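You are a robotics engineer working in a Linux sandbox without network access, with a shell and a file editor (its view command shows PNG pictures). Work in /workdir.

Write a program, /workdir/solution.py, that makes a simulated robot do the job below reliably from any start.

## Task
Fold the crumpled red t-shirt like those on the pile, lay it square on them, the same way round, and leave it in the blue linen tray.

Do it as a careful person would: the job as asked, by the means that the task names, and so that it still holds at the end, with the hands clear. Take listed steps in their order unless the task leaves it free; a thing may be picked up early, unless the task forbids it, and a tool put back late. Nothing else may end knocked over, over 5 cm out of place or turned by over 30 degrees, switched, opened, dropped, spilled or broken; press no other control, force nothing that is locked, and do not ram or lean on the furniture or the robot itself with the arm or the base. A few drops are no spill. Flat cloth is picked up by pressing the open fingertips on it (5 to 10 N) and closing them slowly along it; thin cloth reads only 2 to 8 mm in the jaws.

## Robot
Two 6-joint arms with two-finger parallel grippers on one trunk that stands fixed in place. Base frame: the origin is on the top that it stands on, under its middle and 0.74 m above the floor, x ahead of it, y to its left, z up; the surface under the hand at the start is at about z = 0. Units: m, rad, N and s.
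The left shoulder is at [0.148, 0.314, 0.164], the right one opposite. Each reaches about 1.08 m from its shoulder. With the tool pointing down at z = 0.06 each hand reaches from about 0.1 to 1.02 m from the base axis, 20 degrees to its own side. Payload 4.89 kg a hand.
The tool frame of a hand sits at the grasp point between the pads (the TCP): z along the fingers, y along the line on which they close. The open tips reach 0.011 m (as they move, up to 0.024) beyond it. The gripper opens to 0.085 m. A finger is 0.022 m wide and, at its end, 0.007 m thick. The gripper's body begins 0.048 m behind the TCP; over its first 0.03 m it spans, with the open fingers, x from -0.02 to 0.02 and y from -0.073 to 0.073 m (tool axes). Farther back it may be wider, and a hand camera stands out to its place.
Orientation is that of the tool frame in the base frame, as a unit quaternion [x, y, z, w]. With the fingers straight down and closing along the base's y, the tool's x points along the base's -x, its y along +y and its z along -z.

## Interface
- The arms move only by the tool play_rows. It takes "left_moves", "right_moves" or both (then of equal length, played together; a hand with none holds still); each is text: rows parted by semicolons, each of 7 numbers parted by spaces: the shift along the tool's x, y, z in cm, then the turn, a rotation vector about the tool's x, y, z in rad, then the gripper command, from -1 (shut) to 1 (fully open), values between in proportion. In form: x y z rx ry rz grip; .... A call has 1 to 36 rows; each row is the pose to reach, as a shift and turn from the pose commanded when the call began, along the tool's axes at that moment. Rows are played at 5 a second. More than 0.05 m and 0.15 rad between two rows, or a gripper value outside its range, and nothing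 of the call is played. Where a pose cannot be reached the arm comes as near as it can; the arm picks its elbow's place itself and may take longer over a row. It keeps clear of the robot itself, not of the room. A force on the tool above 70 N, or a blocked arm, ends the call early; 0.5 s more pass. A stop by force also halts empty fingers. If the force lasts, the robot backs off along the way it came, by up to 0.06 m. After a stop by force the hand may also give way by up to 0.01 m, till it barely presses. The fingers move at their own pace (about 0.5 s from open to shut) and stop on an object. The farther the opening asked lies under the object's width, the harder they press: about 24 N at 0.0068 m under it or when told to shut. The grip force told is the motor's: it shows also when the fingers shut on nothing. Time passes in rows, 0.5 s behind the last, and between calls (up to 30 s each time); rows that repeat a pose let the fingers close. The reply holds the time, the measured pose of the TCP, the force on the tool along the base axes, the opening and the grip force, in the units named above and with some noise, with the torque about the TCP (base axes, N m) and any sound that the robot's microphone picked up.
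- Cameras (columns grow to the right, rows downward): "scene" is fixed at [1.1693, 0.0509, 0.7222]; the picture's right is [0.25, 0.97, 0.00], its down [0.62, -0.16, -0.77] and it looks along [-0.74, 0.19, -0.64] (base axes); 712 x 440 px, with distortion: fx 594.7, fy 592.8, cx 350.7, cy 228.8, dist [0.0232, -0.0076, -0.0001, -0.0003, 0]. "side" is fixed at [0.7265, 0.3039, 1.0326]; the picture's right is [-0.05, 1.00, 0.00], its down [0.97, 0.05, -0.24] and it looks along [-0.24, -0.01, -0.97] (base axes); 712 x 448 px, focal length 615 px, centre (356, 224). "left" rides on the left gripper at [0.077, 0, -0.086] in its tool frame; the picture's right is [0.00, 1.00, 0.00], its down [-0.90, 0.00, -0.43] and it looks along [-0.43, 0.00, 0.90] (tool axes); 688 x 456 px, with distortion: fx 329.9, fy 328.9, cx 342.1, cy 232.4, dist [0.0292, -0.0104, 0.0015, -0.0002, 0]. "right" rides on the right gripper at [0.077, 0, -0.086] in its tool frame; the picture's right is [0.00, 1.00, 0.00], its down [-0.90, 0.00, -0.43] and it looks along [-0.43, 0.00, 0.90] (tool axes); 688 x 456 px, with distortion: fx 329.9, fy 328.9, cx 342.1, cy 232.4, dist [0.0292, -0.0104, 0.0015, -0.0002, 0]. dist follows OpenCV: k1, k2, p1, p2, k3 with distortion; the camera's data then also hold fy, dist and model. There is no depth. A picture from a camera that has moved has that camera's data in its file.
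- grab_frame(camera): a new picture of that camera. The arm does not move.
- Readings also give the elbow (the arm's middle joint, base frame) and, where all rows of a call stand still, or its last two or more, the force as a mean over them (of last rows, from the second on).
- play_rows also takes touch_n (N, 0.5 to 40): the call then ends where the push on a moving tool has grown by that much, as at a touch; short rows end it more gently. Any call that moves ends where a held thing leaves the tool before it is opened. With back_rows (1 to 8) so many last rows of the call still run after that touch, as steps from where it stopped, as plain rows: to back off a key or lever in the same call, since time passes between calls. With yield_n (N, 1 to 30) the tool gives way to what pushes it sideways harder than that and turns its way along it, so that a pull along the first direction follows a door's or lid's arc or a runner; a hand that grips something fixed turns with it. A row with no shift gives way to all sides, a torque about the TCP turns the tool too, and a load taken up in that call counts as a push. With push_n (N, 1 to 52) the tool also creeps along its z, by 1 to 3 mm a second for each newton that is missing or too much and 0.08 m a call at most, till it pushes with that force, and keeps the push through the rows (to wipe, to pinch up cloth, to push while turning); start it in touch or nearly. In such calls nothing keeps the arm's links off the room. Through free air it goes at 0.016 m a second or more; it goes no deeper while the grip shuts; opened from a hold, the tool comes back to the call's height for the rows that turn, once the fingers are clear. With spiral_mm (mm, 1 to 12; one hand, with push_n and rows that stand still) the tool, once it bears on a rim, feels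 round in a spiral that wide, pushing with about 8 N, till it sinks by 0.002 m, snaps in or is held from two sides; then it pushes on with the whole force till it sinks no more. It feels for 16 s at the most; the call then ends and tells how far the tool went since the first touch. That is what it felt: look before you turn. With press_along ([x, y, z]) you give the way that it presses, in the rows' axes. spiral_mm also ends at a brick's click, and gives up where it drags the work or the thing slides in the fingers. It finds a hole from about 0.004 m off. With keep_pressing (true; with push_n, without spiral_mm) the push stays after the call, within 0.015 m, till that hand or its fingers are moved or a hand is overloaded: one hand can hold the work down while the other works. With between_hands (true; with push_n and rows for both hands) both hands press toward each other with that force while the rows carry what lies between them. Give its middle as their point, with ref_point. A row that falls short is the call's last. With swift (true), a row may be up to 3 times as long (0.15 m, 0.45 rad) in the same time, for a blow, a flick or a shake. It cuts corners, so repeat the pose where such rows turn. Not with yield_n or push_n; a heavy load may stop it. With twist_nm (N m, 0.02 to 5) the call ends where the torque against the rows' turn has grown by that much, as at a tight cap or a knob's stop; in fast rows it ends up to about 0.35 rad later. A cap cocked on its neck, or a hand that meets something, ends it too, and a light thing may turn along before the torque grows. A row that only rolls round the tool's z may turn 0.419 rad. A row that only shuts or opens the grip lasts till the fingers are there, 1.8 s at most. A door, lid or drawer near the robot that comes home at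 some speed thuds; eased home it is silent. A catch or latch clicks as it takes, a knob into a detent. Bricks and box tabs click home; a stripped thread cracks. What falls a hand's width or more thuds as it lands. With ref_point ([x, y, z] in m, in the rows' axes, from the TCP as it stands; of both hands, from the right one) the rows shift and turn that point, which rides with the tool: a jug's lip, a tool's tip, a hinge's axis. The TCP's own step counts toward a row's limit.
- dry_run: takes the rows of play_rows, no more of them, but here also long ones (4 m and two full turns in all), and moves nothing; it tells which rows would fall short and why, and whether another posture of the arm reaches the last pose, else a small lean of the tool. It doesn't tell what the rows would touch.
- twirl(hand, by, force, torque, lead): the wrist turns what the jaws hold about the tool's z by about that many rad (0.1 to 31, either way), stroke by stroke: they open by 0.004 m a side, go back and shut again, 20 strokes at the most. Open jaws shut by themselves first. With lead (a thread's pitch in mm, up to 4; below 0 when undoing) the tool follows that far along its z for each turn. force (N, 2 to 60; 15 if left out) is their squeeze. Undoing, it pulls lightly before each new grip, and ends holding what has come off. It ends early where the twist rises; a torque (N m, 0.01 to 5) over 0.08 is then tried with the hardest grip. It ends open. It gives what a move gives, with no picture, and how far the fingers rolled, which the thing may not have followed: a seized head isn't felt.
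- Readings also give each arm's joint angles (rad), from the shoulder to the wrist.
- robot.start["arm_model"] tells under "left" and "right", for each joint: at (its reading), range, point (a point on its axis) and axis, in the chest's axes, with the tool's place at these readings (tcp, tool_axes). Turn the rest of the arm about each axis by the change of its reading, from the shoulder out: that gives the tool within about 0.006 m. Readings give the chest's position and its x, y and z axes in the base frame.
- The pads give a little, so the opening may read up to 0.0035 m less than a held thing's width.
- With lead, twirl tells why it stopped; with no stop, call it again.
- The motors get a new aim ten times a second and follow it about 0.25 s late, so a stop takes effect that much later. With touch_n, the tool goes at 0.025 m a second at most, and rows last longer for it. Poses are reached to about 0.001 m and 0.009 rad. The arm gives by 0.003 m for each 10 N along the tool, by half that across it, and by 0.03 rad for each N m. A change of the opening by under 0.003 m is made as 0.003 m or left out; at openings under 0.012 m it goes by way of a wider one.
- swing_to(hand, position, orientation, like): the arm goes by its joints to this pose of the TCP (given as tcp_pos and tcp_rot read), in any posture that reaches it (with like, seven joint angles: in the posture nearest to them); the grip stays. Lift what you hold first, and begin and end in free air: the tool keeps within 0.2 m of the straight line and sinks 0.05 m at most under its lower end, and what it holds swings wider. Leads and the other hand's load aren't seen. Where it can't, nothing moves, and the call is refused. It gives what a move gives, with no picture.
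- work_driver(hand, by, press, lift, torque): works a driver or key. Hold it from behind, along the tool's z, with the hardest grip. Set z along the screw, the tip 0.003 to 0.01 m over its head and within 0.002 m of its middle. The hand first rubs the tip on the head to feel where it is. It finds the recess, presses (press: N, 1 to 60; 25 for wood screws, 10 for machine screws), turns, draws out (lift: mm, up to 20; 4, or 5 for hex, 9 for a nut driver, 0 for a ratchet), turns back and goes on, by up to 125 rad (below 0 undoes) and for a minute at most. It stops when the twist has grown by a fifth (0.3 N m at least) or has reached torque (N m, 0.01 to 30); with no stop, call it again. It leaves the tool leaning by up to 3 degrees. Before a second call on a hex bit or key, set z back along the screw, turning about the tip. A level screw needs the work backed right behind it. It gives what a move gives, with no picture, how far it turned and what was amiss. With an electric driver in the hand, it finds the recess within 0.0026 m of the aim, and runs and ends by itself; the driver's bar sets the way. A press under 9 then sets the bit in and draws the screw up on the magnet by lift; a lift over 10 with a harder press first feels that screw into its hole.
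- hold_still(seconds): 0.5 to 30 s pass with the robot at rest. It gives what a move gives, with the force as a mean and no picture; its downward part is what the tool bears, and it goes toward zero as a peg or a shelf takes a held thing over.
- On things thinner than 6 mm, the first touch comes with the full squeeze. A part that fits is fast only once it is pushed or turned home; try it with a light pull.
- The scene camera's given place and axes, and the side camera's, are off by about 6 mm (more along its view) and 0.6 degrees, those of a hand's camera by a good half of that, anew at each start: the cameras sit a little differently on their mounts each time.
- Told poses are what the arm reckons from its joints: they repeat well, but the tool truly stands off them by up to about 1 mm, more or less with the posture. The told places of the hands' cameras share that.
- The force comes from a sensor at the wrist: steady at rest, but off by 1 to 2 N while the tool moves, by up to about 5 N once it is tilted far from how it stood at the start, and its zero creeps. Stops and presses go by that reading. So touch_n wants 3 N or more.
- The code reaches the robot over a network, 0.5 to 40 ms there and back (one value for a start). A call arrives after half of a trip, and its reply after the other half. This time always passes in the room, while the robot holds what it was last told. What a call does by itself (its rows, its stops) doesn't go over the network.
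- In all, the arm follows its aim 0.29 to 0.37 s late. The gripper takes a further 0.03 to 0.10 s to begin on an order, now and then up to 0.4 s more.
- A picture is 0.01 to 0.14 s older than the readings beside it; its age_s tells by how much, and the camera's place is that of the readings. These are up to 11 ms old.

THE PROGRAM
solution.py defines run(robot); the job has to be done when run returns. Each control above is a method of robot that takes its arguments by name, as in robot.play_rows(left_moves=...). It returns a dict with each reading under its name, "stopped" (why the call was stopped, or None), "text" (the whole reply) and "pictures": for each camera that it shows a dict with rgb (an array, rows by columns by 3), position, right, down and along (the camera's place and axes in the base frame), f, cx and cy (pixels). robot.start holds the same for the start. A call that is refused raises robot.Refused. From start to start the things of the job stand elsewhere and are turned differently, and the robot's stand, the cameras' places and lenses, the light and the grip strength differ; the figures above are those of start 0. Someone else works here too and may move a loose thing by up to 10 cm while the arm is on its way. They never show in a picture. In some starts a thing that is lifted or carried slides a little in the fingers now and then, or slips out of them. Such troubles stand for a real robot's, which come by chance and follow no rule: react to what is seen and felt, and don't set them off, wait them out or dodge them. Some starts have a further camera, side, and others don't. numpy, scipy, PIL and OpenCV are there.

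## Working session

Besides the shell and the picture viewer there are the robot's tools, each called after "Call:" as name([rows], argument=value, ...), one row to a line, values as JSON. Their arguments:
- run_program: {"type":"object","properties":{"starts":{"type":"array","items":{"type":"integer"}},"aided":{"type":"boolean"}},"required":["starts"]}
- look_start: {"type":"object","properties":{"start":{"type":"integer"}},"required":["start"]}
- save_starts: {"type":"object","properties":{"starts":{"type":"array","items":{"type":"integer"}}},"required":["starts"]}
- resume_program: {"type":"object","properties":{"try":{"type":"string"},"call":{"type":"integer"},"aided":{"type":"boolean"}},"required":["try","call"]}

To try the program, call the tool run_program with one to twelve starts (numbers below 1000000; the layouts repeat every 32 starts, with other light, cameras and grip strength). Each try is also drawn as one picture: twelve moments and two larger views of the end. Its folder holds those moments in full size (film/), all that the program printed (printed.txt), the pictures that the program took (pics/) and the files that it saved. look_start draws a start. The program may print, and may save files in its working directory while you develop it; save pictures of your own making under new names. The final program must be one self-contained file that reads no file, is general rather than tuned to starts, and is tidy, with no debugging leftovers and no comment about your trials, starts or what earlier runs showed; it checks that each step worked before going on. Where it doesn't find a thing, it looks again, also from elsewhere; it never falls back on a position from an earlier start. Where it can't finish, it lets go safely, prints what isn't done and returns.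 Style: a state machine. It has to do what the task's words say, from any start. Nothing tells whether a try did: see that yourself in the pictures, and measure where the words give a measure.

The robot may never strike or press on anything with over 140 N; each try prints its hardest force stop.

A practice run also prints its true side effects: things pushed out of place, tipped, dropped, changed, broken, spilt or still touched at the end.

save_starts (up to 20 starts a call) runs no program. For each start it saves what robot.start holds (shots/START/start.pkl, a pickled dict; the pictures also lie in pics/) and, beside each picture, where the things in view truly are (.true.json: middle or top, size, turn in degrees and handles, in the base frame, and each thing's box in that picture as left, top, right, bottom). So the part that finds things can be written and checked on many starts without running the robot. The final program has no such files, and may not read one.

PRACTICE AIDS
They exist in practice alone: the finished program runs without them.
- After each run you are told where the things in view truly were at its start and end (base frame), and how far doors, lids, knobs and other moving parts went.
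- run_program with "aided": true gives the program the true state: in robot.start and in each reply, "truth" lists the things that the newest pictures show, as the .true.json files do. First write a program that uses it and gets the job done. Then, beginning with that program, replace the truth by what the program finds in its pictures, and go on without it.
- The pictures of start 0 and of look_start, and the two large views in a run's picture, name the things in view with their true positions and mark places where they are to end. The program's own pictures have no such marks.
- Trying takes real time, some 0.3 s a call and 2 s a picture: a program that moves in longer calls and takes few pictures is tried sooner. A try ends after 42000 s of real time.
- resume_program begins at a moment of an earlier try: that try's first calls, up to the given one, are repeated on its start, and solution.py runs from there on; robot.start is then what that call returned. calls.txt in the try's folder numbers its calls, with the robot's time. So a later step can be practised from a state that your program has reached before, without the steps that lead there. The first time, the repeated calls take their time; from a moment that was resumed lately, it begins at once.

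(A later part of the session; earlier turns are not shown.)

```bash
cd /workdir; cat src/c_job.py
```

```text
# ---------------------------------------------------------------- where and how to lay the shirt

DIAGONAL = 0.7
PACKET = 0.36
WAIST = SHIRT_LENGTH - PACKET
GATHER = 0.022
HOVER = 0.1
FAST, CARRY, SLOW = 0.55, 0.33, 0.15
HANG_PLACE = np.array([0.48, 0.0])
CAMERA = np.array([0.077, 0, -0.086 - FINGERTIP])
PLACES = Frame(*(lambda x, y, angle: (np.c_[x.ravel(), y.ravel()], angle.ravel()))(
    *np.meshgrid(np.arange(0.1, 0.85, 0.02), np.arange(-0.45, 0.55, 0.02), np.arange(-24, 24) * PI / 24)))

# The hands' zigzag over the pile: speed, distance back from the last place, height.
ZIGZAG = [(CARRY, 0.045, 0.52), (0.2, 0.305, 0.29), (0.2, 0.145, 0.18), (0.2, 0.035, 0.07), (0.1, 0, 0.022)]

# How a held shirt comes to lie: the hands' speed and places at each stage, the way that they draw it,
# and the points that it then covers.
Layout = namedtuple("Layout", "stages way cover")
# A layout put somewhere, a name for the hold, the places where the hands pinch, and how they are turned there.
Option = namedtuple("Option", "cost layout frame hold points turns", defaults=[None, None, {}])


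def ramp(value, easy, limit):
    share = (value - easy) / (limit - easy)
    return np.where(share > 1, np.inf, np.clip(share, 0, 1) ** 2)


def reach_effort(hand, point, height=0.0):
    """A rough cost of having a hand at a place."""
    own, other = (length(point - BASES[h][:2]) for h in (hand, OTHER[hand]))
    return (ramp(np.hypot(own, max(height - 0.16, 0)), 0.85, 1.04) + ramp(own, 0.34, 0.24)
            + ramp(other, 0.33, 0.2) + ramp(length(point), 0.3, 0.14))


def effort(left, right, heights=(0.0, 0.0)):
    """A rough cost of having both hands at places."""
    crossed = np.abs(wrap(bearing(left - right) - bearing((left + right) / 2 + [0.3, 0]) - PI / 2))
    return sum(map(reach_effort, HANDS, (left, right), heights)) + ramp(crossed, 0.7, 2.2)


def either_way(*pairs):
    """The cost of taking both hands through pairs of places, whichever hand takes which."""
    return np.minimum(sum(effort(a, b) for a, b in pairs), sum(effort(b, a) for a, b in pairs))


def drawn_flat(ends, way, depth, cover):
    """The layout of a shirt that hangs by two points and is drawn over the table until they are at their ends."""
    leads = {hand: end @ unit(way) - min(e @ unit(way) for e in ends.values()) for hand, end in ends.items()}
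    path = [(CARRY, depth + 0.05, depth + 0.04, PI / 2), (CARRY, 0.88 * depth, 0.66 * depth, 1.0),
            (0.38, 0.42 * depth, 0.29 * depth, 0.5), (0.3, 0.06, 0.035, 0.1), (SLOW, 0, 0.01, 0)]
    return Layout([(speed, {hand: np.array([*(ends[hand] + (leads[hand] * (math.cos(slope) - 1) - back) * unit(way)),
                                            height + leads[hand] * math.sin(slope)]) for hand in HANDS})
                   for speed, back, height, slope in path], way, cover)


def turned_over(starts, ends, rise, height):
    """The stages that take two held points over to their ends in low arcs."""
    return [(SLOW if angle > 3 else 0.28,
             {hand: np.array([*(start + (ends[hand] - start) * (1 - math.cos(angle)) / 2),
                              height + rise * length(ends[hand] - start) * math.sin(angle)])
              for hand, start in starts.items()}) for angle in np.linspace(0, PI, 7)[1:]]


def rough_layouts(span):
    """The layouts of a shirt that is held by any two points."""
    depth = np.interp(span, [0.5, 0.72], [0.62, 0.47])
    cover = cover_points(np.array([[0, span / 2], [0, -span / 2], [-depth, -0.17], [-depth, 0.17]]))
    return [drawn_flat({"left": np.array([0, y]), "right": np.array([0, -y])}, 0.0, depth, cover)
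            for y in (span / 2, -span / 2)]


def flat_layout(corners):
    """The layout of a shirt that is held by both corners of its hem, or by those of one side."""
    (_, side), (_, other) = corners
    way, depth = (side * PI / 2, 0.56) if side == other else (PI, 0.63)
    return drawn_flat(dict(zip(HANDS, map(grasp_place, corners))), way, depth, COVER)


def side_layout(corners):
    """The layout of a shirt that is held by the corners of one side, which is folded in once the shirt lies flat."""
    flat = flat_layout(corners)
    starts = dict(zip(HANDS, map(grasp_place, corners)))
    ends = {hand: np.array([x, np.sign(y) * (2 * SIDE_FOLD + GATHER) - y]) for hand, (x, y) in starts.items()}
    return flat._replace(stages=flat.stages + turned_over(starts, ends, 0.27, 0.012))


def hem_places(side):
    """Where the hem is pinched once one side is folded in."""
    return np.array([[INSET, side * (SIDE_FOLD - INSET)], [INSET, -side * 0.2]])


def raised_places(places, side):
    """Where places on the hem go: over the waist, and a little off the folded side to leave its crease open."""
    return places * [-1, 1] + [2 * WAIST - GATHER, -side * 0.02]


def crease_places(side):
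    """Where the half folded shirt is pinched on its folded side: at the shoulder and at the waist."""
    return np.array([[0.56, side * (SIDE_FOLD - 0.028)], [WAIST + 0.018, side * (SIDE_FOLD - 0.012)]])


def pile_layout(hands, side, places=None, middle=WAIST + PACKET / 2):
    """The layout, in the pile's frame, of the half folded shirt that is held at two places on its crease."""
    places = crease_places(side) if places is None else places
    along = dict(zip(hands, middle - places[:, 0] + [-0.005, 0.005]))
    stages = [(speed, {hand: np.array([along[hand], side * (SIDE_FOLD - 0.018 - back), PILE_TOP + height])
                       for hand in HANDS}) for speed, back, height in ZIGZAG]
    return Layout(stages, side * PI / 2, PILE_OUTLINE)


def stage_effort(points, frames):
    return effort(*(frames.world(points[hand]) for hand in HANDS), [points[hand][2] for hand in HANDS])


def placements(layout, room, goal):
    """Options of frames in which the shirt could be laid out, the best first."""
    def kept(frames, cost):
        return Frame(frames.origin[cost < np.inf], frames.angle[cost < np.inf]), cost[cost < np.inf]

    way, across = unit(layout.way), unit(layout.way + PI / 2)
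    farthest, *_, last = sorted((points for _, points in layout.stages), key=lambda points: points["left"][:2] @ way)
    frames = PLACES.moved(-layout.cover.mean(0))
    frames, cost = kept(frames, stage_effort(last, frames))
    for end in last.values():
        cost += ramp(room.free(frames.world(end)), 0.06, 0.02)
        cost += ramp(room.off_tray(frames.world(end[:2] - 0.1 * way)), 0.06, 0.02)
    frames, cost = kept(frames, cost + stage_effort(farthest, frames))
    spread = (layout.cover - farthest["left"][:2]) @ across
    curtain = frames.world(farthest["left"][:2] + np.linspace(spread.min(), spread.max(), 9)[:, None, None] * across)
    cost += 3 * ramp(off_robot(curtain).min(0), 0.16, 0.06) + ramp(room.off_counter(curtain).min(0), 0.15, 0.05)
    frames, cost = kept(frames, cost)
    points = frames.world(layout.cover[:, None])
    off = (room.on_table(points) < 0).mean(0)
    cost += 3 * ramp(off, 0, 0.3) + 5 * off
    cost += 3 * ramp(room.off_tray(points).min(0), 0.04, -0.03) + 3 * ramp(off_robot(points).min(0), 0.05, 0)
    frames, cost = kept(frames, cost)
    cost += goal(frames)
    return [Option(cost[k], layout, Frame(frames.origin[k], frames.angle[k]))
            for k in np.argsort(cost)[:36:3] if cost[k] < np.inf]


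def trail_lines(hand, room):
    """Frames along whose x a hand could trail the shirt, whose far end comes to lie a little past their origin."""
    start, end = PLACES.world([-0.08, 0]), PLACES.world([0.7, 0])
    cost = reach_effort(hand, start, 0.82) + ramp(room.on_table(start), 0.08, -0.03) + ramp(-end[:, 0], -0.35, -0.15)
    cost += ramp(room.on_table(end), 0.05, -0.25) + 4 * ramp(room.off_tray(PLACES.world([0.47, 0])), 0.2, 0.04)
    for x in (0.02, 0.3):
        cost += effort(**{hand: end, OTHER[hand]: PLACES.world([x, 0])}) / 2
    for x in (-0.02, 0.14, 0.3):
        cost += 2 * ramp(room.free(PLACES.world([x, 0])), 0.15, 0.04)
    for x in (0.4, 0.55, 0.7):
        cost += ramp(off_robot(PLACES.world([x, 0])), 0.22, 0.1)
    return [Frame(PLACES.origin[k], PLACES.angle[k]) for k in np.argsort(cost)[:30:2] if cost[k] < np.inf]


def pair_step(speed, left, right, grip=SHUT, leans=ANY_LEAN, pause=0.0):
    """A step of both hands, which head along the line between them."""
    yaw = wrap(bearing(np.subtract(left, right)), PI / 2)
    return Step(speed, {"left": Aim(left, yaw, grip, leans), "right": Aim(right, yaw, grip, leans)}, pause)


def lifted(points, height):
    return {hand: np.array([*point[:2], height]) for hand, point in points.items()}


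def descent(points):
    """Steps that bring the half open fingers of both hands down on two places."""
    return [pair_step(speed, **{hand: point + rise * UP for hand, point in points.items()}, grip=AJAR, leans=BOTH_TIPS_DOWN)
            for speed, rise in [(FAST, HOVER), (0.25, 0.025), (0.08, 0)]]


def spaced(middle, angle, span, height):
    return lifted({"left": middle + unit(angle) * span / 2, "right": middle - unit(angle) * span / 2}, height)


def carry_steps(points, middle, target, clearance):
    """Steps that lift two held points above the middle of the cloth and swing them round to above a target."""
    (start, line), (end, final) = (((p["left"] + p["right"])[:2] / 2, (p["left"] - p["right"])[:2])
                                   for p in (points, target))
    first, last = wrap(bearing(line), PI / 2), wrap(bearing(final), PI / 2)
    route = [(start + 0.4 * (middle - start), first, 0.3)]
    route += [(middle + share * (end - middle), first + share * (last - first), 1) for share in np.linspace(0, 1, 4)]
    steps = []
    for centre, angle, rise in route:
        ends = spaced(centre, angle, length(line) + rise * (length(final) - length(line)), 0)
        for hand in HANDS:
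            ends[hand][2] = (1 - rise) * points[hand][2] + rise * (target[hand][2] + clearance)
        steps.append(pair_step(CARRY, **ends))
    return steps


def lay_legs(points, middle, option):
    """Legs that pinch the shirt unless it is held, hang it if its middle is given, let it down and let go of it."""
    stages = [(speed, {hand: np.array([*option.frame.world(p), p[2]]) for hand, p in ends.items()})
              for speed, ends in option.layout.stages]
    steps = [pair_step(speed, **ends) for speed, ends in stages]
    legs = [descent(points)] if option.points else []
    if middle is not None:
        legs.append(carry_steps(points, middle, stages[0][1], 0.04) + [steps.pop(0)._replace(speed=0.12, pause=0.2)])
    let_go = [pair_step(speed, **{hand: end + rise * UP for hand, end in stages[-1][1].items()}, grip=AJAR, pause=pause)
              for speed, rise, pause in [(SLOW, 0, 0.35), (CARRY, 0.11, 0)]]
    return [[step._replace(aims={hand: aim._replace(yaw=aim.yaw + option.turns.get(hand, 0))
                                 for hand, aim in step.aims.items()}) for step in leg] for leg in legs + [steps, let_go]]


def push_ways(tray, axis, distance, gap):
    """Ways to set the open fingertips beside the tray and push it along one of its axes.

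    On its left the hand leans over the tray, as the counter overhangs there.
    """
    way = np.eye(2)[axis] * np.sign(distance)
    lean, slant, aside = (0.35, 0.24, 0.02) if way[1] < 0 else (-0.12, -0.1, 0)
    side = Frame(tray.world([aside, 0] - way * (TRAY_HALF[axis] + 0.011)), tray.angle + bearing(way))
    low = 0.002 + 0.011 * abs(math.sin(lean))

    def at(speed, ahead, height, turn):
        place = side.world([ahead + slant * height - 0.011 * math.sin(lean), 0])
        aim = Aim([*place, height - 0.011], side.angle + turn, OPEN, np.array([[-lean * math.cos(turn), 0]]))
        return Step(speed, {"left": aim})

    end = abs(distance)
    return [([at(FAST, -0.008, 0.19, turn), at(0.25, -gap, 0.055, turn)], [at(0.1, -gap, low, turn)],
             [at(0.1, end, low, turn), at(0.1, end - 0.02, low + 0.004, turn), at(0.3, end - 0.03, 0.19, turn)])
            for turn in (0, PI)]


def camera_aim(place, target, yaw):
    """The aim that puts a hand's camera at a place, with a target in the part of its picture that is clear."""
    offset = Frame(place[:2], yaw).local(target)
    lean = math.atan2(length(offset), place[2]) * unit(bearing(offset)) + [-0.22, 0]
    point = place - attitude(np.array([[0, 0, 0, yaw, *lean]])).apply(CAMERA)[0]
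    return Aim(point, yaw, OPEN, lean[None])


def rest_aim(hand):
    return Aim(BASES[hand] + [0.34, 0, 0.26], 0.0, OPEN)


# ---------------------------------------------------------------- the job

class Job:
    """The state machine: each state does one step and returns the next state."""

    def __init__(self, robot):
        self.robot = robot
        fixed = [p["position"] for name, p in robot.start["pictures"].items() if name not in HANDS]
        self.room = Room(fixed)
        self.arms = Arms(robot, self.room)
        self.home = self.pile = None
        self.cloth = self.shirt = self.laid = self.side = self.grasps = self.middle = self.carriers = None
        self.holder = self.line = self.span = None
        self.expected = HANG_PLACE
        self.corners, self.holds = {}, []
        self.trailings = self.misses = 0

    # ------------------------------------------------------------ looking

    def look(self, targets, height, keep=(), aside=(0, 0)):
        """Views from above some targets, one for each hand named; the other hand rests or keeps still."""
        for pull, drop, turn in itertools.product((0, 0.08, 0.16, 0.26), (0, 0.07), (PI / 2, 2.3, 0.5)):
            aims = {hand: rest_aim(hand) for hand in HANDS if hand not in keep}
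            for hand, target in targets.items():
                outward = target - BASES[hand][:2]
                place = target + aside - unit(bearing(outward)) * pull * np.sign(length(outward) - 0.4)
                aims[hand] = camera_aim(np.array([*place, height - drop]), target, turn * np.sign(BASES[hand][1]))
            try:
                self.arms.go(Step(FAST, aims), period=2 * PI)
            except NoWay:
                continue
            return [View(self.robot.grab_frame(camera=hand)["pictures"][hand], hand, self.arms) for hand in targets]
        raise NoWay("there is no place to look from")

    def look_around(self, centre, height=0.68, spread=0.17):
        centre = np.clip(centre, [0.3, -0.25], [0.7, 0.3])
        return self.look({"left": centre + [0, spread], "right": centre - [0, spread]}, height)

    def see_cloth(self, height=0.68, spread=0.17):
        """Looks where the shirt is expected, and again from above what shows of it if that is not all."""
        views = self.look_around(self.expected, height, spread)
        for centre in ([0.35, 0.2], [0.6, -0.15], None):
            try:
                self.cloth = Cloth(views, self.room)
                if self.cloth.hidden < 0.0005 or centre is None:
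                    break
                centre = (self.cloth.centre + centre) / 2
            except Trouble:
                if centre is None:
< truncated lines 291-383 >
...es, face_up, folds):
        """A shirt that is only spread should lie where the hands can take it for one of some side folds."""
        cost = np.full(len(frames.angle), 22.0)
        for corners, options in folds.items():
            places = [frames.world(grasp_place((kind, -side if face_up else side))) for kind, side in corners]
            grasp = 2 * effort(*places) + sum(ramp(self.room.free(place), 0.05, 0.015) for place in places)
            cost = np.minimum(cost, grasp + min((option.cost for option in options), default=np.inf))
        return cost + 6

    def side_folds(self):
        """Options for drawing the shirt flat on its face and folding a side in, by the corners in the two hands."""
        holds = [tuple((kind, side) for kind in kinds)
                 for kinds in itertools.permutations(("hem", "sleeve")) for side in (1, -1)]
        return {corners: placements(side_layout(corners), self.room, partial(self.fold_goal, side=corners[0][1]))
                for corners in holds}

    def fold_goal(self, frames, side):
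        """A shirt with one side folded in should lie where its hem can be brought up and its crease be taken."""
        hem = hem_places(side)
        hem, raised = (frames.world(places[:, None]) for places in (hem, raised_places(hem, side)))
        top = frames.world(np.array([[SHIRT_LENGTH, 0.07], [SHIRT_LENGTH, -0.07], [SHOULDER, side * SIDE_FOLD],
                                     [SHOULDER, -side * SIDE_FOLD]])[:, None])
        cost = either_way(hem, raised) + 2 * ramp(self.room.free(hem), 0.08, 0.015).sum(0)
        return cost + 2 * ramp(self.room.free(top), 0.06, 0.0).sum(0) + self.docks(frames, side)[1].min(0)

    def docks(self, shirts, side):
        """Places for the tray, with the hands that take half folded shirts there, and the cost of each for each shirt."""
        rim = shirts.world(rim_points(folded_outline(side, WAIST), 0.12)[:, None])
        grasps = shirts.world(crease_places(side)[:, None])
        ways, costs = [], []
        for hands, shift in itertools.product((HANDS, HANDS[::-1]), np.arange(0, 0.4, 0.03)):
            dock = self.home.moved([0, -shift])
            cost = sum(8 * reach_effort(hand, dock.world(points[hand]), points[hand][2])
                       for _, points in pile_layout(hands, side).stages for hand in HANDS) + 2 * shift + 0.5 * (shift > 0)
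            if cost < np.inf or not ways:
                ways.append((dock, hands))
                costs.append(cost + effort(**dict(zip(hands, grasps)))
                             + 3 * ramp(outside_box(dock.local(rim), TRAY_HALF).min(0), 0.07, 0.01))
        return ways, np.array(costs)

    # ------------------------------------------------------------ states

    def survey(self):
        """Finds the table, the tray and the pile."""
        views = self.look_around(np.array([0.45, 0.05]), 0.72, 0.24)
        try:
            self.room.tray = find_tray(views)[0]
        except Trouble:
            views += self.look_around(np.array([0.3, 0.3])) + self.look_around(np.array([0.6, -0.2]))
            self.room.tray = find_tray(views)[0]
        above = self.see_tray()
        self.pile = find_pile(above, self.room.tray)
        self.room.tray = self.home = Frame(self.room.tray.origin, wrap(2 * self.room.tray.angle, 2 * self.pile.angle) / 2)
        self.room.table, self.room.table_half = find_table(views + above, self.home)
        try:
            self.cloth = Cloth(views + above, self.room)
        except Trouble:
            return self.assess
        self.expected = self.cloth.centre
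        return self.pull_out if self.cloth.area < 0.12 else self.assess

    def assess(self):
        """Looks how the shirt lies and chooses what to do with it."""
        cloth = self.see_cloth()
        laid, self.laid = self.laid, None
        self.shirt, likeness = cloth.match(OUTLINE, np.arange(12) * PI / 6) if cloth.area > 0.2 else (None, 0)
        if likeness > (0.8 if laid is None or self.holds[-1] == "diagonal" else 0.7):
            self.corners = {name: cloth.grasp_near(self.shirt.world(place), self.shirt.angle + way, 0.12)
                            for name, (place, way) in CORNERS.items()}
        else:
            self.corners = cloth.as_laid(laid) if laid is not None else {}
        return self.spread if len(self.corners) > 1 else self.pull_out

    def pull_out(self):
        """Pinches a tip of the heap and lifts it."""
        if self.cloth.area < 0.12:
            self.see_cloth(0.5, 0.13)
        tips = [(self.cloth.grasp_near(tip, way, 0.01), way) for tip, way in self.cloth.tips()]
        tips = [(place, way) for place, way in tips if self.room.free(place) > 0.01]
        for (place, way), hand in itertools.product(tips[self.misses % 3:] + tips, HANDS):
            down = [Step(speed, {hand: Aim([*place, z], way, AJAR, BOTH_TIPS_DOWN)})
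                    for speed, z in [(FAST, 0.15), (0.25, 0.03), (0.08, 0.003)]]
            down[0].aims[OTHER[hand]] = rest_aim(OTHER[hand])
            rise = [Step(CARRY, {hand: Aim([*(place + self.cloth.centre) / 2, 0.3], way, SHUT)})]
            try:
                approach, rise = self.arms.plan(down, rise, twists=(0, -0.5, 0.5, -1, 1))[1]
            except NoWay:
                continue
            self.arms.follow(approach)
            self.arms.pinch([hand])
            self.holder, self.trailings = hand, 0
            self.arms.follow(rise)
            return self.trail
        raise NoWay("no tip of the shirt is in reach")

    def trail(self):
        """Hangs the shirt from one hand and trails it on the table, so that its lowest corner ends farthest off."""
        arms, hand = self.arms, self.holder
        for line in trail_lines(hand, self.room):
            yaw = bearing(line.world([0.3, 0]) - BASES[hand][:2])
            steps = [Step(CARRY, {hand: Aim([*line.world([x, 0]), z], yaw, SHUT)}, pause)
                     for x, z, pause in [(-0.08, 0.82, 0.6), (0.3, 0.52, 0), (0.6, 0.3, 0), (0.7, 0.27, 0)]]
            steps[0].aims[OTHER[hand]] = rest_aim(OTHER[hand])
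            try:
                leg = arms.plan(steps, twists=(0, -0.8, 0.8, PI / 2), loose=[hand])[1][0]
            except NoWay:
                continue
            arms.follow(leg)
            self.line = line
            self.trailings += 1
            return self.take_far_end
        raise NoWay("there is no room to trail the shirt")

    def take_far_end(self):
        """Takes the trailing end with the free hand and stretches the shirt between the hands."""
        arms, line, hand = self.arms, self.line, OTHER[self.holder]
        cloth = Cloth(self.look({hand: line.world([0.16, 0])}, 0.6, keep=[self.holder]), self.room)
        tip = cloth.rim[(cloth.rim @ line.x).argmin()]
        if sample(cloth.clear, tip - 0.02 * line.x) < 0.5:
            raise Trouble("the shirt's far end is not in sight")
        held = {self.holder: arms.point(self.holder), **lifted({hand: cloth.grasp_near(tip, line.angle + PI, 0.01)}, 0.003)}
        span = min(length(held["left"] - held["right"]) + 0.05, 0.74)
        hopeful = span > 0.6 or self.trailings > 2
        down = [Step(step.speed, {hand: step.aims[hand]}) for step in descent(held)]
        hang = carry_steps(held, HANG_PLACE, spaced(HANG_PLACE, PI / 2, span if hopeful else 0.3, 0.62), 0)
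        approach, hang = arms.plan(down, hang, twists=(0, -0.8, 0.8, PI / 2), loose=[self.holder])[1]
        arms.follow(approach)
        arms.pinch([hand])
        arms.follow(hang)
        if hopeful:
            self.span = self.stretch(0.82) - 0.025
            if self.span > DIAGONAL or self.trailings > 2:
                return self.lay_open
            arms.go(pair_step(CARRY, **spaced(HANG_PLACE, PI / 2, 0.3, 0.7)))
        arms.release([self.holder], rise=0)
        self.holder = hand
        return self.trail

    def lay_open(self):
        """Lays the shirt down from the two corners by which it is stretched."""
        options = [option._replace(hold="diagonal") for layout in rough_layouts(self.span)
                   for option in placements(layout, self.room, self.diagonal_goal)]
        if not self.lay(options, HANG_PLACE):
            raise NoWay("there is no room to lay the shirt out")
        return self.assess

    def spread(self):
        """Draws the shirt flat by its hem or by one side; if it comes to lie on its face, that side is folded in."""
        places = {name: p for name, p in self.corners.items() if p is not None and self.room.free(p) > 0.008}
        folds, options = self.side_folds(), []
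        for names, mirror in itertools.product(itertools.permutations(places, 2), (1, -1)):
            (kind, side), (other_kind, other_side) = names
            hold = "side" if side == other_side else "hem" if kind == other_kind == "hem" else None
            cost = effort(*(places[name] for name in names)) + 3 * self.holds[-2:].count(hold)
            if hold and cost < np.inf:
                corners = tuple((kind, side * mirror) for kind, side in names)
                face_up = self.cloth.face_up == (mirror > 0)
                if not face_up and folds.get(corners):
                    hold, found = "fold", folds[corners]
                else:
                    found = placements(flat_layout(corners), self.room, partial(self.open_goal, face_up=face_up, folds=folds))
                points = lifted(dict(zip(HANDS, (places[name] for name in names))), 0.003)
                options += [option._replace(cost=cost + option.cost + 0.3 * rank, hold=hold, points=points)
                            for rank, option in enumerate(found)]
        middle = np.clip(self.cloth.centre, HANG_PLACE - [0.06, 0.2], HANG_PLACE + 0.1)
        if not self.lay(options, middle, (0, -0.7, 0.7, PI / 2)):
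            return self.pull_out
        return self.fold_hem if self.holds[-1] == "fold" else self.assess

    def fold_hem(self):
        """Checks the folded side, and brings the hem up to the shoulders."""
        cloth, side = self.see_cloth(), self.side
        shirt, likeness = cloth.match(folded_outline(side, 0), [self.shirt.angle])
        shirt, bulge = cloth.squared(shirt, side, (0.06, 0.18, 0.3, 0.42, 0.54))
        if likeness < 0.85 or cloth.face_up or cloth.lettered:
            self.corners = {name: cloth.grasp_near(shirt.world(place), shirt.angle + way, 0.12)
                            for name, (place, way) in CORNERS.items() if name[1] != side}
            return self.spread
        places = hem_places(side)
        places[1, 1] = -side * min(cloth.edge(shirt, (0.07, 0), (0, -side)) - 0.025, 0.2)
        places[:, 0] = [0.12 - cloth.edge(shirt, (0.12, y), (-1, 0)) + INSET for y in places[:, 1]]
        options = []
        for hands in (HANDS, HANDS[::-1]):
            starts, ends = (dict(zip(hands, p)) for p in (places, raised_places(places, side)))
            layout = Layout(turned_over(starts, ends, 0.3, 0.018), side * PI / 2, folded_outline(side, WAIST))
            cost = sum(effort(**{hand: shirt.world(p[hand]) for hand in HANDS}) for p in (starts, ends))
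            options.append(Option(cost, layout, shirt, "hem", lifted(dict(zip(hands, shirt.world(places))), 0.003)))
        if min(self.room.free(shirt.world(places))) < 0.003 or not self.lay(options, twists=(0, -0.6, 0.6, PI / 2)):
            raise NoWay("the arms cannot bring the hem up")
        return self.measure

    def measure(self):
        """Checks the half folded shirt and finds the places to take it by."""
        cloth, side = self.see_cloth(0.55, 0.13), self.side
        shirt, likeness = cloth.match(folded_outline(side, WAIST), [self.shirt.angle])
        if likeness < 0.8:
            raise Trouble("the hem is not folded up neatly")
        self.shirt = shirt = cloth.squared(shirt, side, (0.36, 0.42, 0.48, 0.54))[0]
        waists = [0.45 - cloth.edge(shirt, (0.45, side * y), (-1, 0)) for y in (0.1, -0.1)]
        self.grasps = crease_places(side)
        self.grasps[:, 0] = max(shirt.local(self.laid), key=lambda p: side * p[1])[0] + 0.005, waists[0] + 0.018
        self.grasps[:, 1] += [side * (cloth.edge(shirt, (x + 0.015, 0), (0, side)) - SIDE_FOLD) for x in self.grasps[:, 0]]
        self.middle = (SHIRT_LENGTH + np.mean(waists)) / 2
        return self.fetch_tray

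    def fetch_tray(self):
        """Brings the tray to where both hands can reach across it."""
        ways, costs = self.docks(self.shirt, self.side)
        dock, self.carriers = ways[costs.argmin()]
        self.pile = find_pile(self.move_tray(dock.origin), self.room.tray)
        return self.drape

    def drape(self):
        """Lifts the shirt by its folded side and lets it down on the pile in a zigzag that tucks the other side under."""
        points = lifted(dict(zip(self.carriers, self.shirt.world(self.grasps))), 0.008)
        layout = pile_layout(self.carriers, self.side, self.grasps, self.middle)
        option = Option(0, layout, self.pile, "crease", points, {self.carriers[0]: -0.45 * self.side})
        if not self.lay([option], self.cloth.centre):
            raise NoWay("the arms cannot take the shirt to the pile")
        return self.check

    def check(self):
        """Looks whether the shirt lies square on the pile."""
        self.look_around(self.pile.origin, 0.55, 0.14)
        return self.finish

    def finish(self):
        """Puts the tray back and takes the hands away."""
        if length(self.room.tray.origin - self.home.origin) > 0.022:
            self.move_tray(self.home.origin)
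        self.arms.go(Step(FAST, {hand: rest_aim(hand) for hand in HANDS}), period=2 * PI)
        return None

    def recover(self):
        """Puts down what the hands still hold and begins again with a look."""
        arms = self.arms
        self.misses += 1
        self.laid = None
        if arms.holding and max(arms.point(hand)[2] for hand in arms.holding) > 0.15:
            hand = max(arms.holding, key=lambda h: arms.point(h)[2])
            free = OTHER[hand]
            arms.release([free], rise=0)
            cost = reach_effort(hand, PLACES.origin, 0.6) - 20 * self.room.free(PLACES.origin)
            self.expected = PLACES.origin[cost.argmin()]
            route = [(*arms.point(hand)[:2], 0.6), (*self.expected, 0.65), (*self.expected, 0.16)]
            steps = [Step(CARRY, {hand: Aim(point, arms.pose[hand][YAW], SHUT)}) for point in route]
            steps[0].aims[free] = rest_aim(free)
            arms.go(*steps)
        arms.release()
        return self.assess if self.room.table is not None else self.survey


def run(robot):
    job = Job(robot)
    state = job.survey
    for _ in range(80):
        try:
            state = state()
        except Trouble as trouble:
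            print(f"{state.__name__}: {trouble}")
            if job.misses >= 12:
                break
            state = job.recover
        if state is None:
            return
    print("not done: the shirt is not folded on the pile")
```

```bash
cd /workdir; sed -n 288,386p src/c_job.py; cat src/dev.py; cat real.sh build.sh tools/st.sh
```

```text
                centre = (self.cloth.centre + centre) / 2
            except Trouble:
                if centre is None:
                    raise
            views += self.look_around(centre)
        self.expected = self.cloth.centre
        return self.cloth

    def see_tray(self):
        """Finds the tray from above its right side, where the pile does not hide its rim."""
        for height in (0.62, 0.7, 0.55):
            views = self.look({"left": self.room.tray.origin}, height, aside=(0, -0.09))
            tray, seen = find_tray(views, self.room.tray)
            self.room.tray = Frame(tray.origin, wrap(2 * tray.angle, 2 * self.room.tray.angle) / 2)
            if seen > 0.95:
                break
        return views

    # ------------------------------------------------------------ handling

    def first_way(self, ways, **options):
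        """The cheapest of some ways to make a move, each given as legs of steps."""
        best = (np.inf,)
        for legs in ways:
            try:
                cost, planned = self.arms.plan(*legs, **options)
            except NoWay:
                continue
            if cost < best[0]:
                best = cost, planned
        if len(best) == 1:
            raise NoWay("the arms cannot make the move")
        return best[1]

    def stretch(self, limit):
        """Moves the hands apart until the cloth between them is taut; returns their distance."""
        points = {hand: self.arms.point(hand) for hand in HANDS}
        line = points["left"] - points["right"]
        wide = spaced((points["left"] + points["right"])[:2] / 2, bearing(line), limit, points["left"][2])
        self.arms.follow(self.arms.plan([pair_step(0.05, **wide)])[1][0], touch_n=4)
        return length(self.arms.point("left") - self.arms.point("right"))

    def lay(self, options, middle=None, twists=(0.0,)):
        """Carries out the cheapest option that the arms can serve, and tells whether there was one."""
        arms = self.arms
        for option in sorted(options, key=lambda option: option.cost)[:16]:
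            points = option.points or {hand: arms.point(hand) for hand in HANDS}
            try:
                *legs, let_go = arms.plan(*lay_legs(points, middle, option), twists=twists)[1]
            except NoWay:
                continue
            if option.points:
                arms.follow(legs.pop(0))
                arms.pinch(HANDS)
            for leg in legs:
                arms.follow(leg)
            self.shirt, self.expected = option.frame, option.frame.world(option.layout.cover.mean(0))
            self.side = int(np.sign(option.layout.way))
            self.laid = np.array([arms.point(hand)[:2] for hand in HANDS])
            self.holds.append(option.hold)
            arms.holding.clear()
            arms.follow(let_go)
            return True
        return False

    def move_tray(self, target):
        """Pushes the tray with the left hand's fingertips until its middle is at a place."""
        gap = 0.014
        for _ in range(6):
            views = self.see_tray()
            tray = self.room.tray
            error = tray.local(target)
            if np.abs(error).max() < 0.022:
                return views
            axis = int(np.abs(error).argmax())
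            approach, sink, push = self.first_way(push_ways(tray, axis, error[axis], gap), period=2 * PI,
                                                  room=self.room.for_pushing())
            self.arms.follow(approach)
            if self.arms.follow(sink, touch_n=6):
                gap += 0.007 if self.arms.point("left")[2] < 2 * TRAY_RIM else -0.007
                self.arms.go(Step(SLOW, {"left": self.arms.here("left", self.arms.backward("left", 0.12))}),
                             room=self.room.for_pushing())
                continue
            self.arms.follow(push)
            self.room.tray = tray.moved(np.eye(2)[axis] * error[axis])
        raise Trouble("the tray does not go where it is pushed")

    # ------------------------------------------------------------ what makes a place good for the next step

    def diagonal_goal(self, frames):
        """A doubled shirt should have each end of its fold, and the corner opposite, where the hands can take them."""
        sides = [(frames.world([0, y * self.span / 2]), frames.world([-0.42, y * 0.12])) for y in (-1, 1)]
        return sum(np.minimum(3 * ramp(self.room.free(far), 0.05, -0.05) + 2 * either_way((end, far)), 8)
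                   for end, far in sides)

    def open_goal(self, frames, face_up, folds):
        """A shirt that is only spread should lie where the hands can take it for one of some side folds."""
        cost = np.full(len(frames.angle), 22.0)
        for corners, options in folds.items():


# ================================================================ development wrapper
import time as _time, pickle as _pickle, os as _os, traceback as _tb
DEV = dict(stop=None, resume=None, max_miss=1, states=30)
class _Log:
    f=None; n=0; t0=_time.time(); dir='.'; robot=None; calls=0; clock=0
def _say(*a):
    m=' '.join(str(x) for x in a)
    if _Log.f is None: _Log.f=open(_Log.dir+'/log.txt','a')
    _Log.f.write(f'{_time.time()-_Log.t0:5.0f}s t={_Log.clock:5.1f} #{_Log.calls} {m}\n'); _Log.f.flush()
def _r(v,n=3): return np.round(np.asarray(v,float),n).tolist()
def _fr(f): return f'({f.origin[0]:.3f},{f.origin[1]:.3f},{math.degrees(f.angle):.1f})'
class _Spy:
    def __init__(s,r): s.r=r; s.start=r.start; s.Refused=r.Refused
    def __getattr__(s,name):
        def call(**k):
            o=getattr(s.r,name)(**k); _Log.calls+=1; _Log.clock=o.get('clock',_Log.clock)
            if name!='grab_frame':
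                m=name[:4]+' '+','.join(a for a in k if 'moves' not in a and a!='swift')
                for h in HANDS: m+=f" | {_r(o[h+'_tcp_pos'])} F{_r(o[h+'_force'],1)} g{o[h+'_finger_gap']}"
                if o['stopped']: m+=' STOP '+o['stopped'][:80]
                for l in o['text'].split('\n'):
                    if 'reach' in l or 'sound' in l or 'heard' in l: m+='\n      ! '+l[:220]
                _say(' ',m)
                if DEV.get('film') and name=='play_rows' and min(o['left_finger_gap'],o['right_finger_gap'])<0.02 and 'push_n' not in k:
                    f=s.r.grab_frame(camera='scene'); _Log.calls+=1; cv2.imwrite(f"{_Log.dir}/c{_Log.calls:03d}_{_last.get('state','')}.jpg",(255*(f['pictures']['scene']['rgb'][:,:,::-1]/255.)**0.7).astype(np.uint8),[1,85])
            for t in o.get('truth',None) or []:
                if name=='grab_frame' and t['name']=='red staff t-shirt' and 'neck' in t and t['neck']!=getattr(s,'neck',0): s.neck=t['neck']; _say('    truth open',t['lies_open'],'neck',t['neck'],'own',t['own_corners'],'top',t['top_z']); _last.get('state')=='check' and _say('    TRUTH',[x for x in o['truth'] if 'shirt' in x['name']])
            return o
        return call
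def _px(p): return ((np.asarray(p)[...,:2]-CORNER)/CELL)[...,::-1].round().astype(np.int32)
_last={}
def _show(tag,views=None,z=0.006,lines=(),dots=(),mask=None):
    views=views or _last['views']; im=np.zeros((*GRID.shape[:2],3),np.float32); n=np.zeros(GRID.shape[:2],np.float32)
    for v in views: c,k=v.from_above(z); im+=c*k[...,None]; n+=k
    im=(np.clip(im/np.maximum(n,1)[...,None]*0.9,0,1)**0.75*255).astype(np.uint8)
    if mask is not None: cv2.drawContours(im,cv2.findContours(mask.astype(np.uint8),0,1)[0],-1,(255,255,0),1)
    for l in lines: cv2.polylines(im,[_px(l)],True,(0,255,255),1)
    for d in dots:
        if d is not None: cv2.circle(im,tuple(map(int,_px(d))),3,(0,255,0),-1)
    im=np.ascontiguousarray(im[::-1,::-1][70:520,100:660]); cv2.putText(im,tag,(4,16),0,0.55,(255,128,0),2); _Log.n+=1
    cv2.imwrite(f'{_Log.dir}/d{_Log.n:02d}_{tag.split()[0]}.jpg',im[:,:,::-1],[1,88])
def _wrap(owner,name,after):
    f=getattr(owner,name) if not isinstance(owner,dict) else owner[name]
    def g(*a,**k):
        o=f(*a,**k); after(o,*a,**k); return o
    g.__name__=name
    if isinstance(owner,dict): owner[name]=g
    else: setattr(owner,name,g)
def _cloth(o,s,views,room): _last.update(views=list(views),cloth=s,room=room,lines=[],dots=[],tag=''); _say(f'  cloth area {s.area:.3f} hidden {s.hidden:.4f} up {s.face_up} letters {s.lettered} at {_r(s.centre)}')
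def _match(o,s,outline,angles): _last['lines'].append(o[0].world(outline)); _last['tag']+=f' {o[1]:.2f}'; _say(f'  match {_fr(o[0])} iou {o[1]:.3f}')
def _laid(o,s,ends): _last['dots']+=list(o.values()); _say('  as_laid',{k:v is not None and _r(v) for k,v in o.items()})
def _flush(tag):
    if _last.get('cloth') is not None and _last.get('tag') is not None:
        r=_last['room']; _show(tag+_last['tag'],lines=_last['lines']+[r.table.world(box(r.table_half)),r.tray.world(box(TRAY_HALF))],dots=_last['dots'],mask=_last['cloth'].mask); _last['tag']=None
def _pinch(s,hands,*a,**k):
    if _last.get('dots') is not None: _last['dots']+=[s.point(h) for h in hands]
    _flush(_last.get('state','')); return _pinch0(s,hands,*a,**k)
_pinch0=Arms.pinch; Arms.pinch=_pinch
_c0=Cloth.__init__
def _c1(s,*a): _flush(_last.get('state','')) if _last.get('lines') else None; _c0(s,*a); _cloth(None,s,*a)
Cloth.__init__=_c1
def _tagged(f):
    def g(*a,**k):
        if _last.get('tag') is None: _last['tag']=''
        return f(*a,**k)
    return g
def _dbl(o,s,ends):
    _say(f'  doubled iou {o[0]:.3f} pleats {o[3]:.3f}')
    if o[1] is not None: _last['tag']+=f' d{o[0]:.2f}'; q=o[1].local(np.vstack([np.linspace(a,b,8) for a,b in zip(OUTLINE,np.roll(OUTLINE,-1,0))])); q[:,1]=np.maximum(abs(q[:,1])-o[3],0); _last['lines']=[o[2].world(q)]
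_wrap(Cloth,'doubled',_tagged(_dbl)); _wrap(Cloth,'match',_tagged(_match)); _wrap(Cloth,'as_laid',_laid)
_wrap(Cloth,'align',_tagged(lambda o,s,f,p:(_last['lines'].append(o[0].world(p)),_say(f'  align {_fr(o[0])} mm',np.nan_to_num(o[1]*1000,nan=-1).round().astype(int).tolist())))); _wrap(Cloth,'edge',lambda o,s,f,p,w:_say(f'  edge from {_r(p)} way {w}: {o:.3f}'))
_wrap(Cloth,'squared',_tagged(lambda o,s,f,sd,st:(_last['lines'].append(o[0].world(folded_outline(sd,0 if st[0]<0.2 else WAIST))),_say(f'  squared {_fr(o[0])} bulge {o[1]:.3f}'))))
_wrap(globals(),'find_tray',lambda o,v,*a:_say('  tray',_fr(o[0]),f'seen {o[1]:.2f}'))
_wrap(globals(),'find_pile',lambda o,v,t:(_say('  pile',_fr(o)),_show('pile',v,PILE_TOP,[o.world(PILE_OUTLINE)])))
_wrap(globals(),'find_table',lambda o,v,t:(_say('  table',_fr(o[0]),_r(o[1])),_show('table',v,0,[o[0].world(box(o[1])),t.world(box(TRAY_HALF))])))
def _looked(o,*a,**k):
    _last.update(seen=o)
    if DEV.get('raw') and _last.get('state') in('survey','fold_hem','measure','check','finish','fetch_tray'):
        for i,v in enumerate(o):
            n=f"{_Log.dir}/r{_Log.calls:03d}_{_last['state']}{i}"; cv2.imwrite(n+'.jpg',v.picture['rgb'][:,:,::-1],[1,95]); _pickle.dump(({k:x for k,x in v.picture.items() if k!='rgb'},cv2.imencode('.png',v.layers[...,3].astype(np.uint8))[1]),open(n+'.pkl','wb'))
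_wrap(Job,'look',_looked)
def run(robot):
    robot=_Spy(robot); job=Job(robot); state=job.survey
    if DEV['resume']:
        c=np.array(robot.start['left_tcp_pos']+robot.start['right_tcp_pos']); import glob
        S=[_pickle.load(open(f,'rb')) for p in DEV['resume'] for f in glob.glob(p)]; S=min(S,key=lambda d:np.abs(d['at']-c).max())
        F=lambda v:Frame(*v[1:]) if isinstance(v,tuple) and v[:1]==('F',) else v
        job.__dict__.update({k:F(v) for k,v in S['job'].items()}); job.room.__dict__.update({k:F(v) for k,v in S['room'].items()})
        job.arms.pose=S['pose']; job.arms.holding=S['holding']; job.arms.read(robot.start); state=getattr(job,S['state']); _Log.calls=S['calls']
        if S['cloth']: job.cloth=Cloth.__new__(Cloth); job.cloth.__dict__.update(S['cloth']); job.cloth.evidence=1.0*job.cloth.mask-job.cloth.clear
    DEV.get('setup',lambda j:None)(job)
    for _ in range(DEV['states']):
        name=state.__name__; _say('STATE',name); _last['state']=name
        P=lambda d:{k:('F',v.origin,v.angle) if isinstance(v,Frame) else v for k,v in d.items() if k not in('robot','room','arms','cloth')}
        o=job.arms.reply
        _pickle.dump(dict(at=np.array(list(o['left_tcp_pos'])+list(o['right_tcp_pos'])),job=P(job.__dict__),room=P(job.room.__dict__),pose=job.arms.pose,holding=job.arms.holding,state=name,calls=_Log.calls,
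                          cloth=job.cloth and {k:v for k,v in job.cloth.__dict__.items() if k!='evidence'}),open(f'{_Log.dir}/s{_Log.calls:03d}_{name}.pkl','wb'))
        if name==DEV['stop'] or _Log.clock>DEV.get('tmax',1e9) and name in('pull_out','trail','spread','recover'): break
        try:
            state=state()
            if name=='check': _show('check',_last['seen'],0.06,[job.pile.world(PILE_OUTLINE)])
        except Trouble as t:
            _say('TROUBLE',name,t)
            if job.misses>=DEV['max_miss']: break
            state=job.recover
        except Exception: _say(_tb.format_exc()); break
        if state is None: break
    _flush('end'); _say('END'); _Log.f.close(); _Log.f=None
#!/bin/sh
# real.sh "DEV options" [extra src]
cd /workdir; o=$1; shift; ./build.sh "$@"; cp devsol.py solution.py; echo "DEV.update($o)" >> solution.py
#!/bin/sh
cd /workdir/src; cat a_arms.py b_eyes.py c_job.py > /workdir/final.py; cat /workdir/final.py dev.py "$@" > /workdir/devsol.py
#!/bin/sh
for d in "$@"; do echo "== $d"; grep "STATE\|TROUBLE\|Trace\|Error" $d/log.txt | sed 's/.* t= *\([0-9]*\)\.[0-9] #\([0-9]*\) STATE \(.*\)/\3(\1,#\2)/; s/.*TROUBLE \(.*\)/[\1]/' | tr '\n' ' '; echo; done
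```

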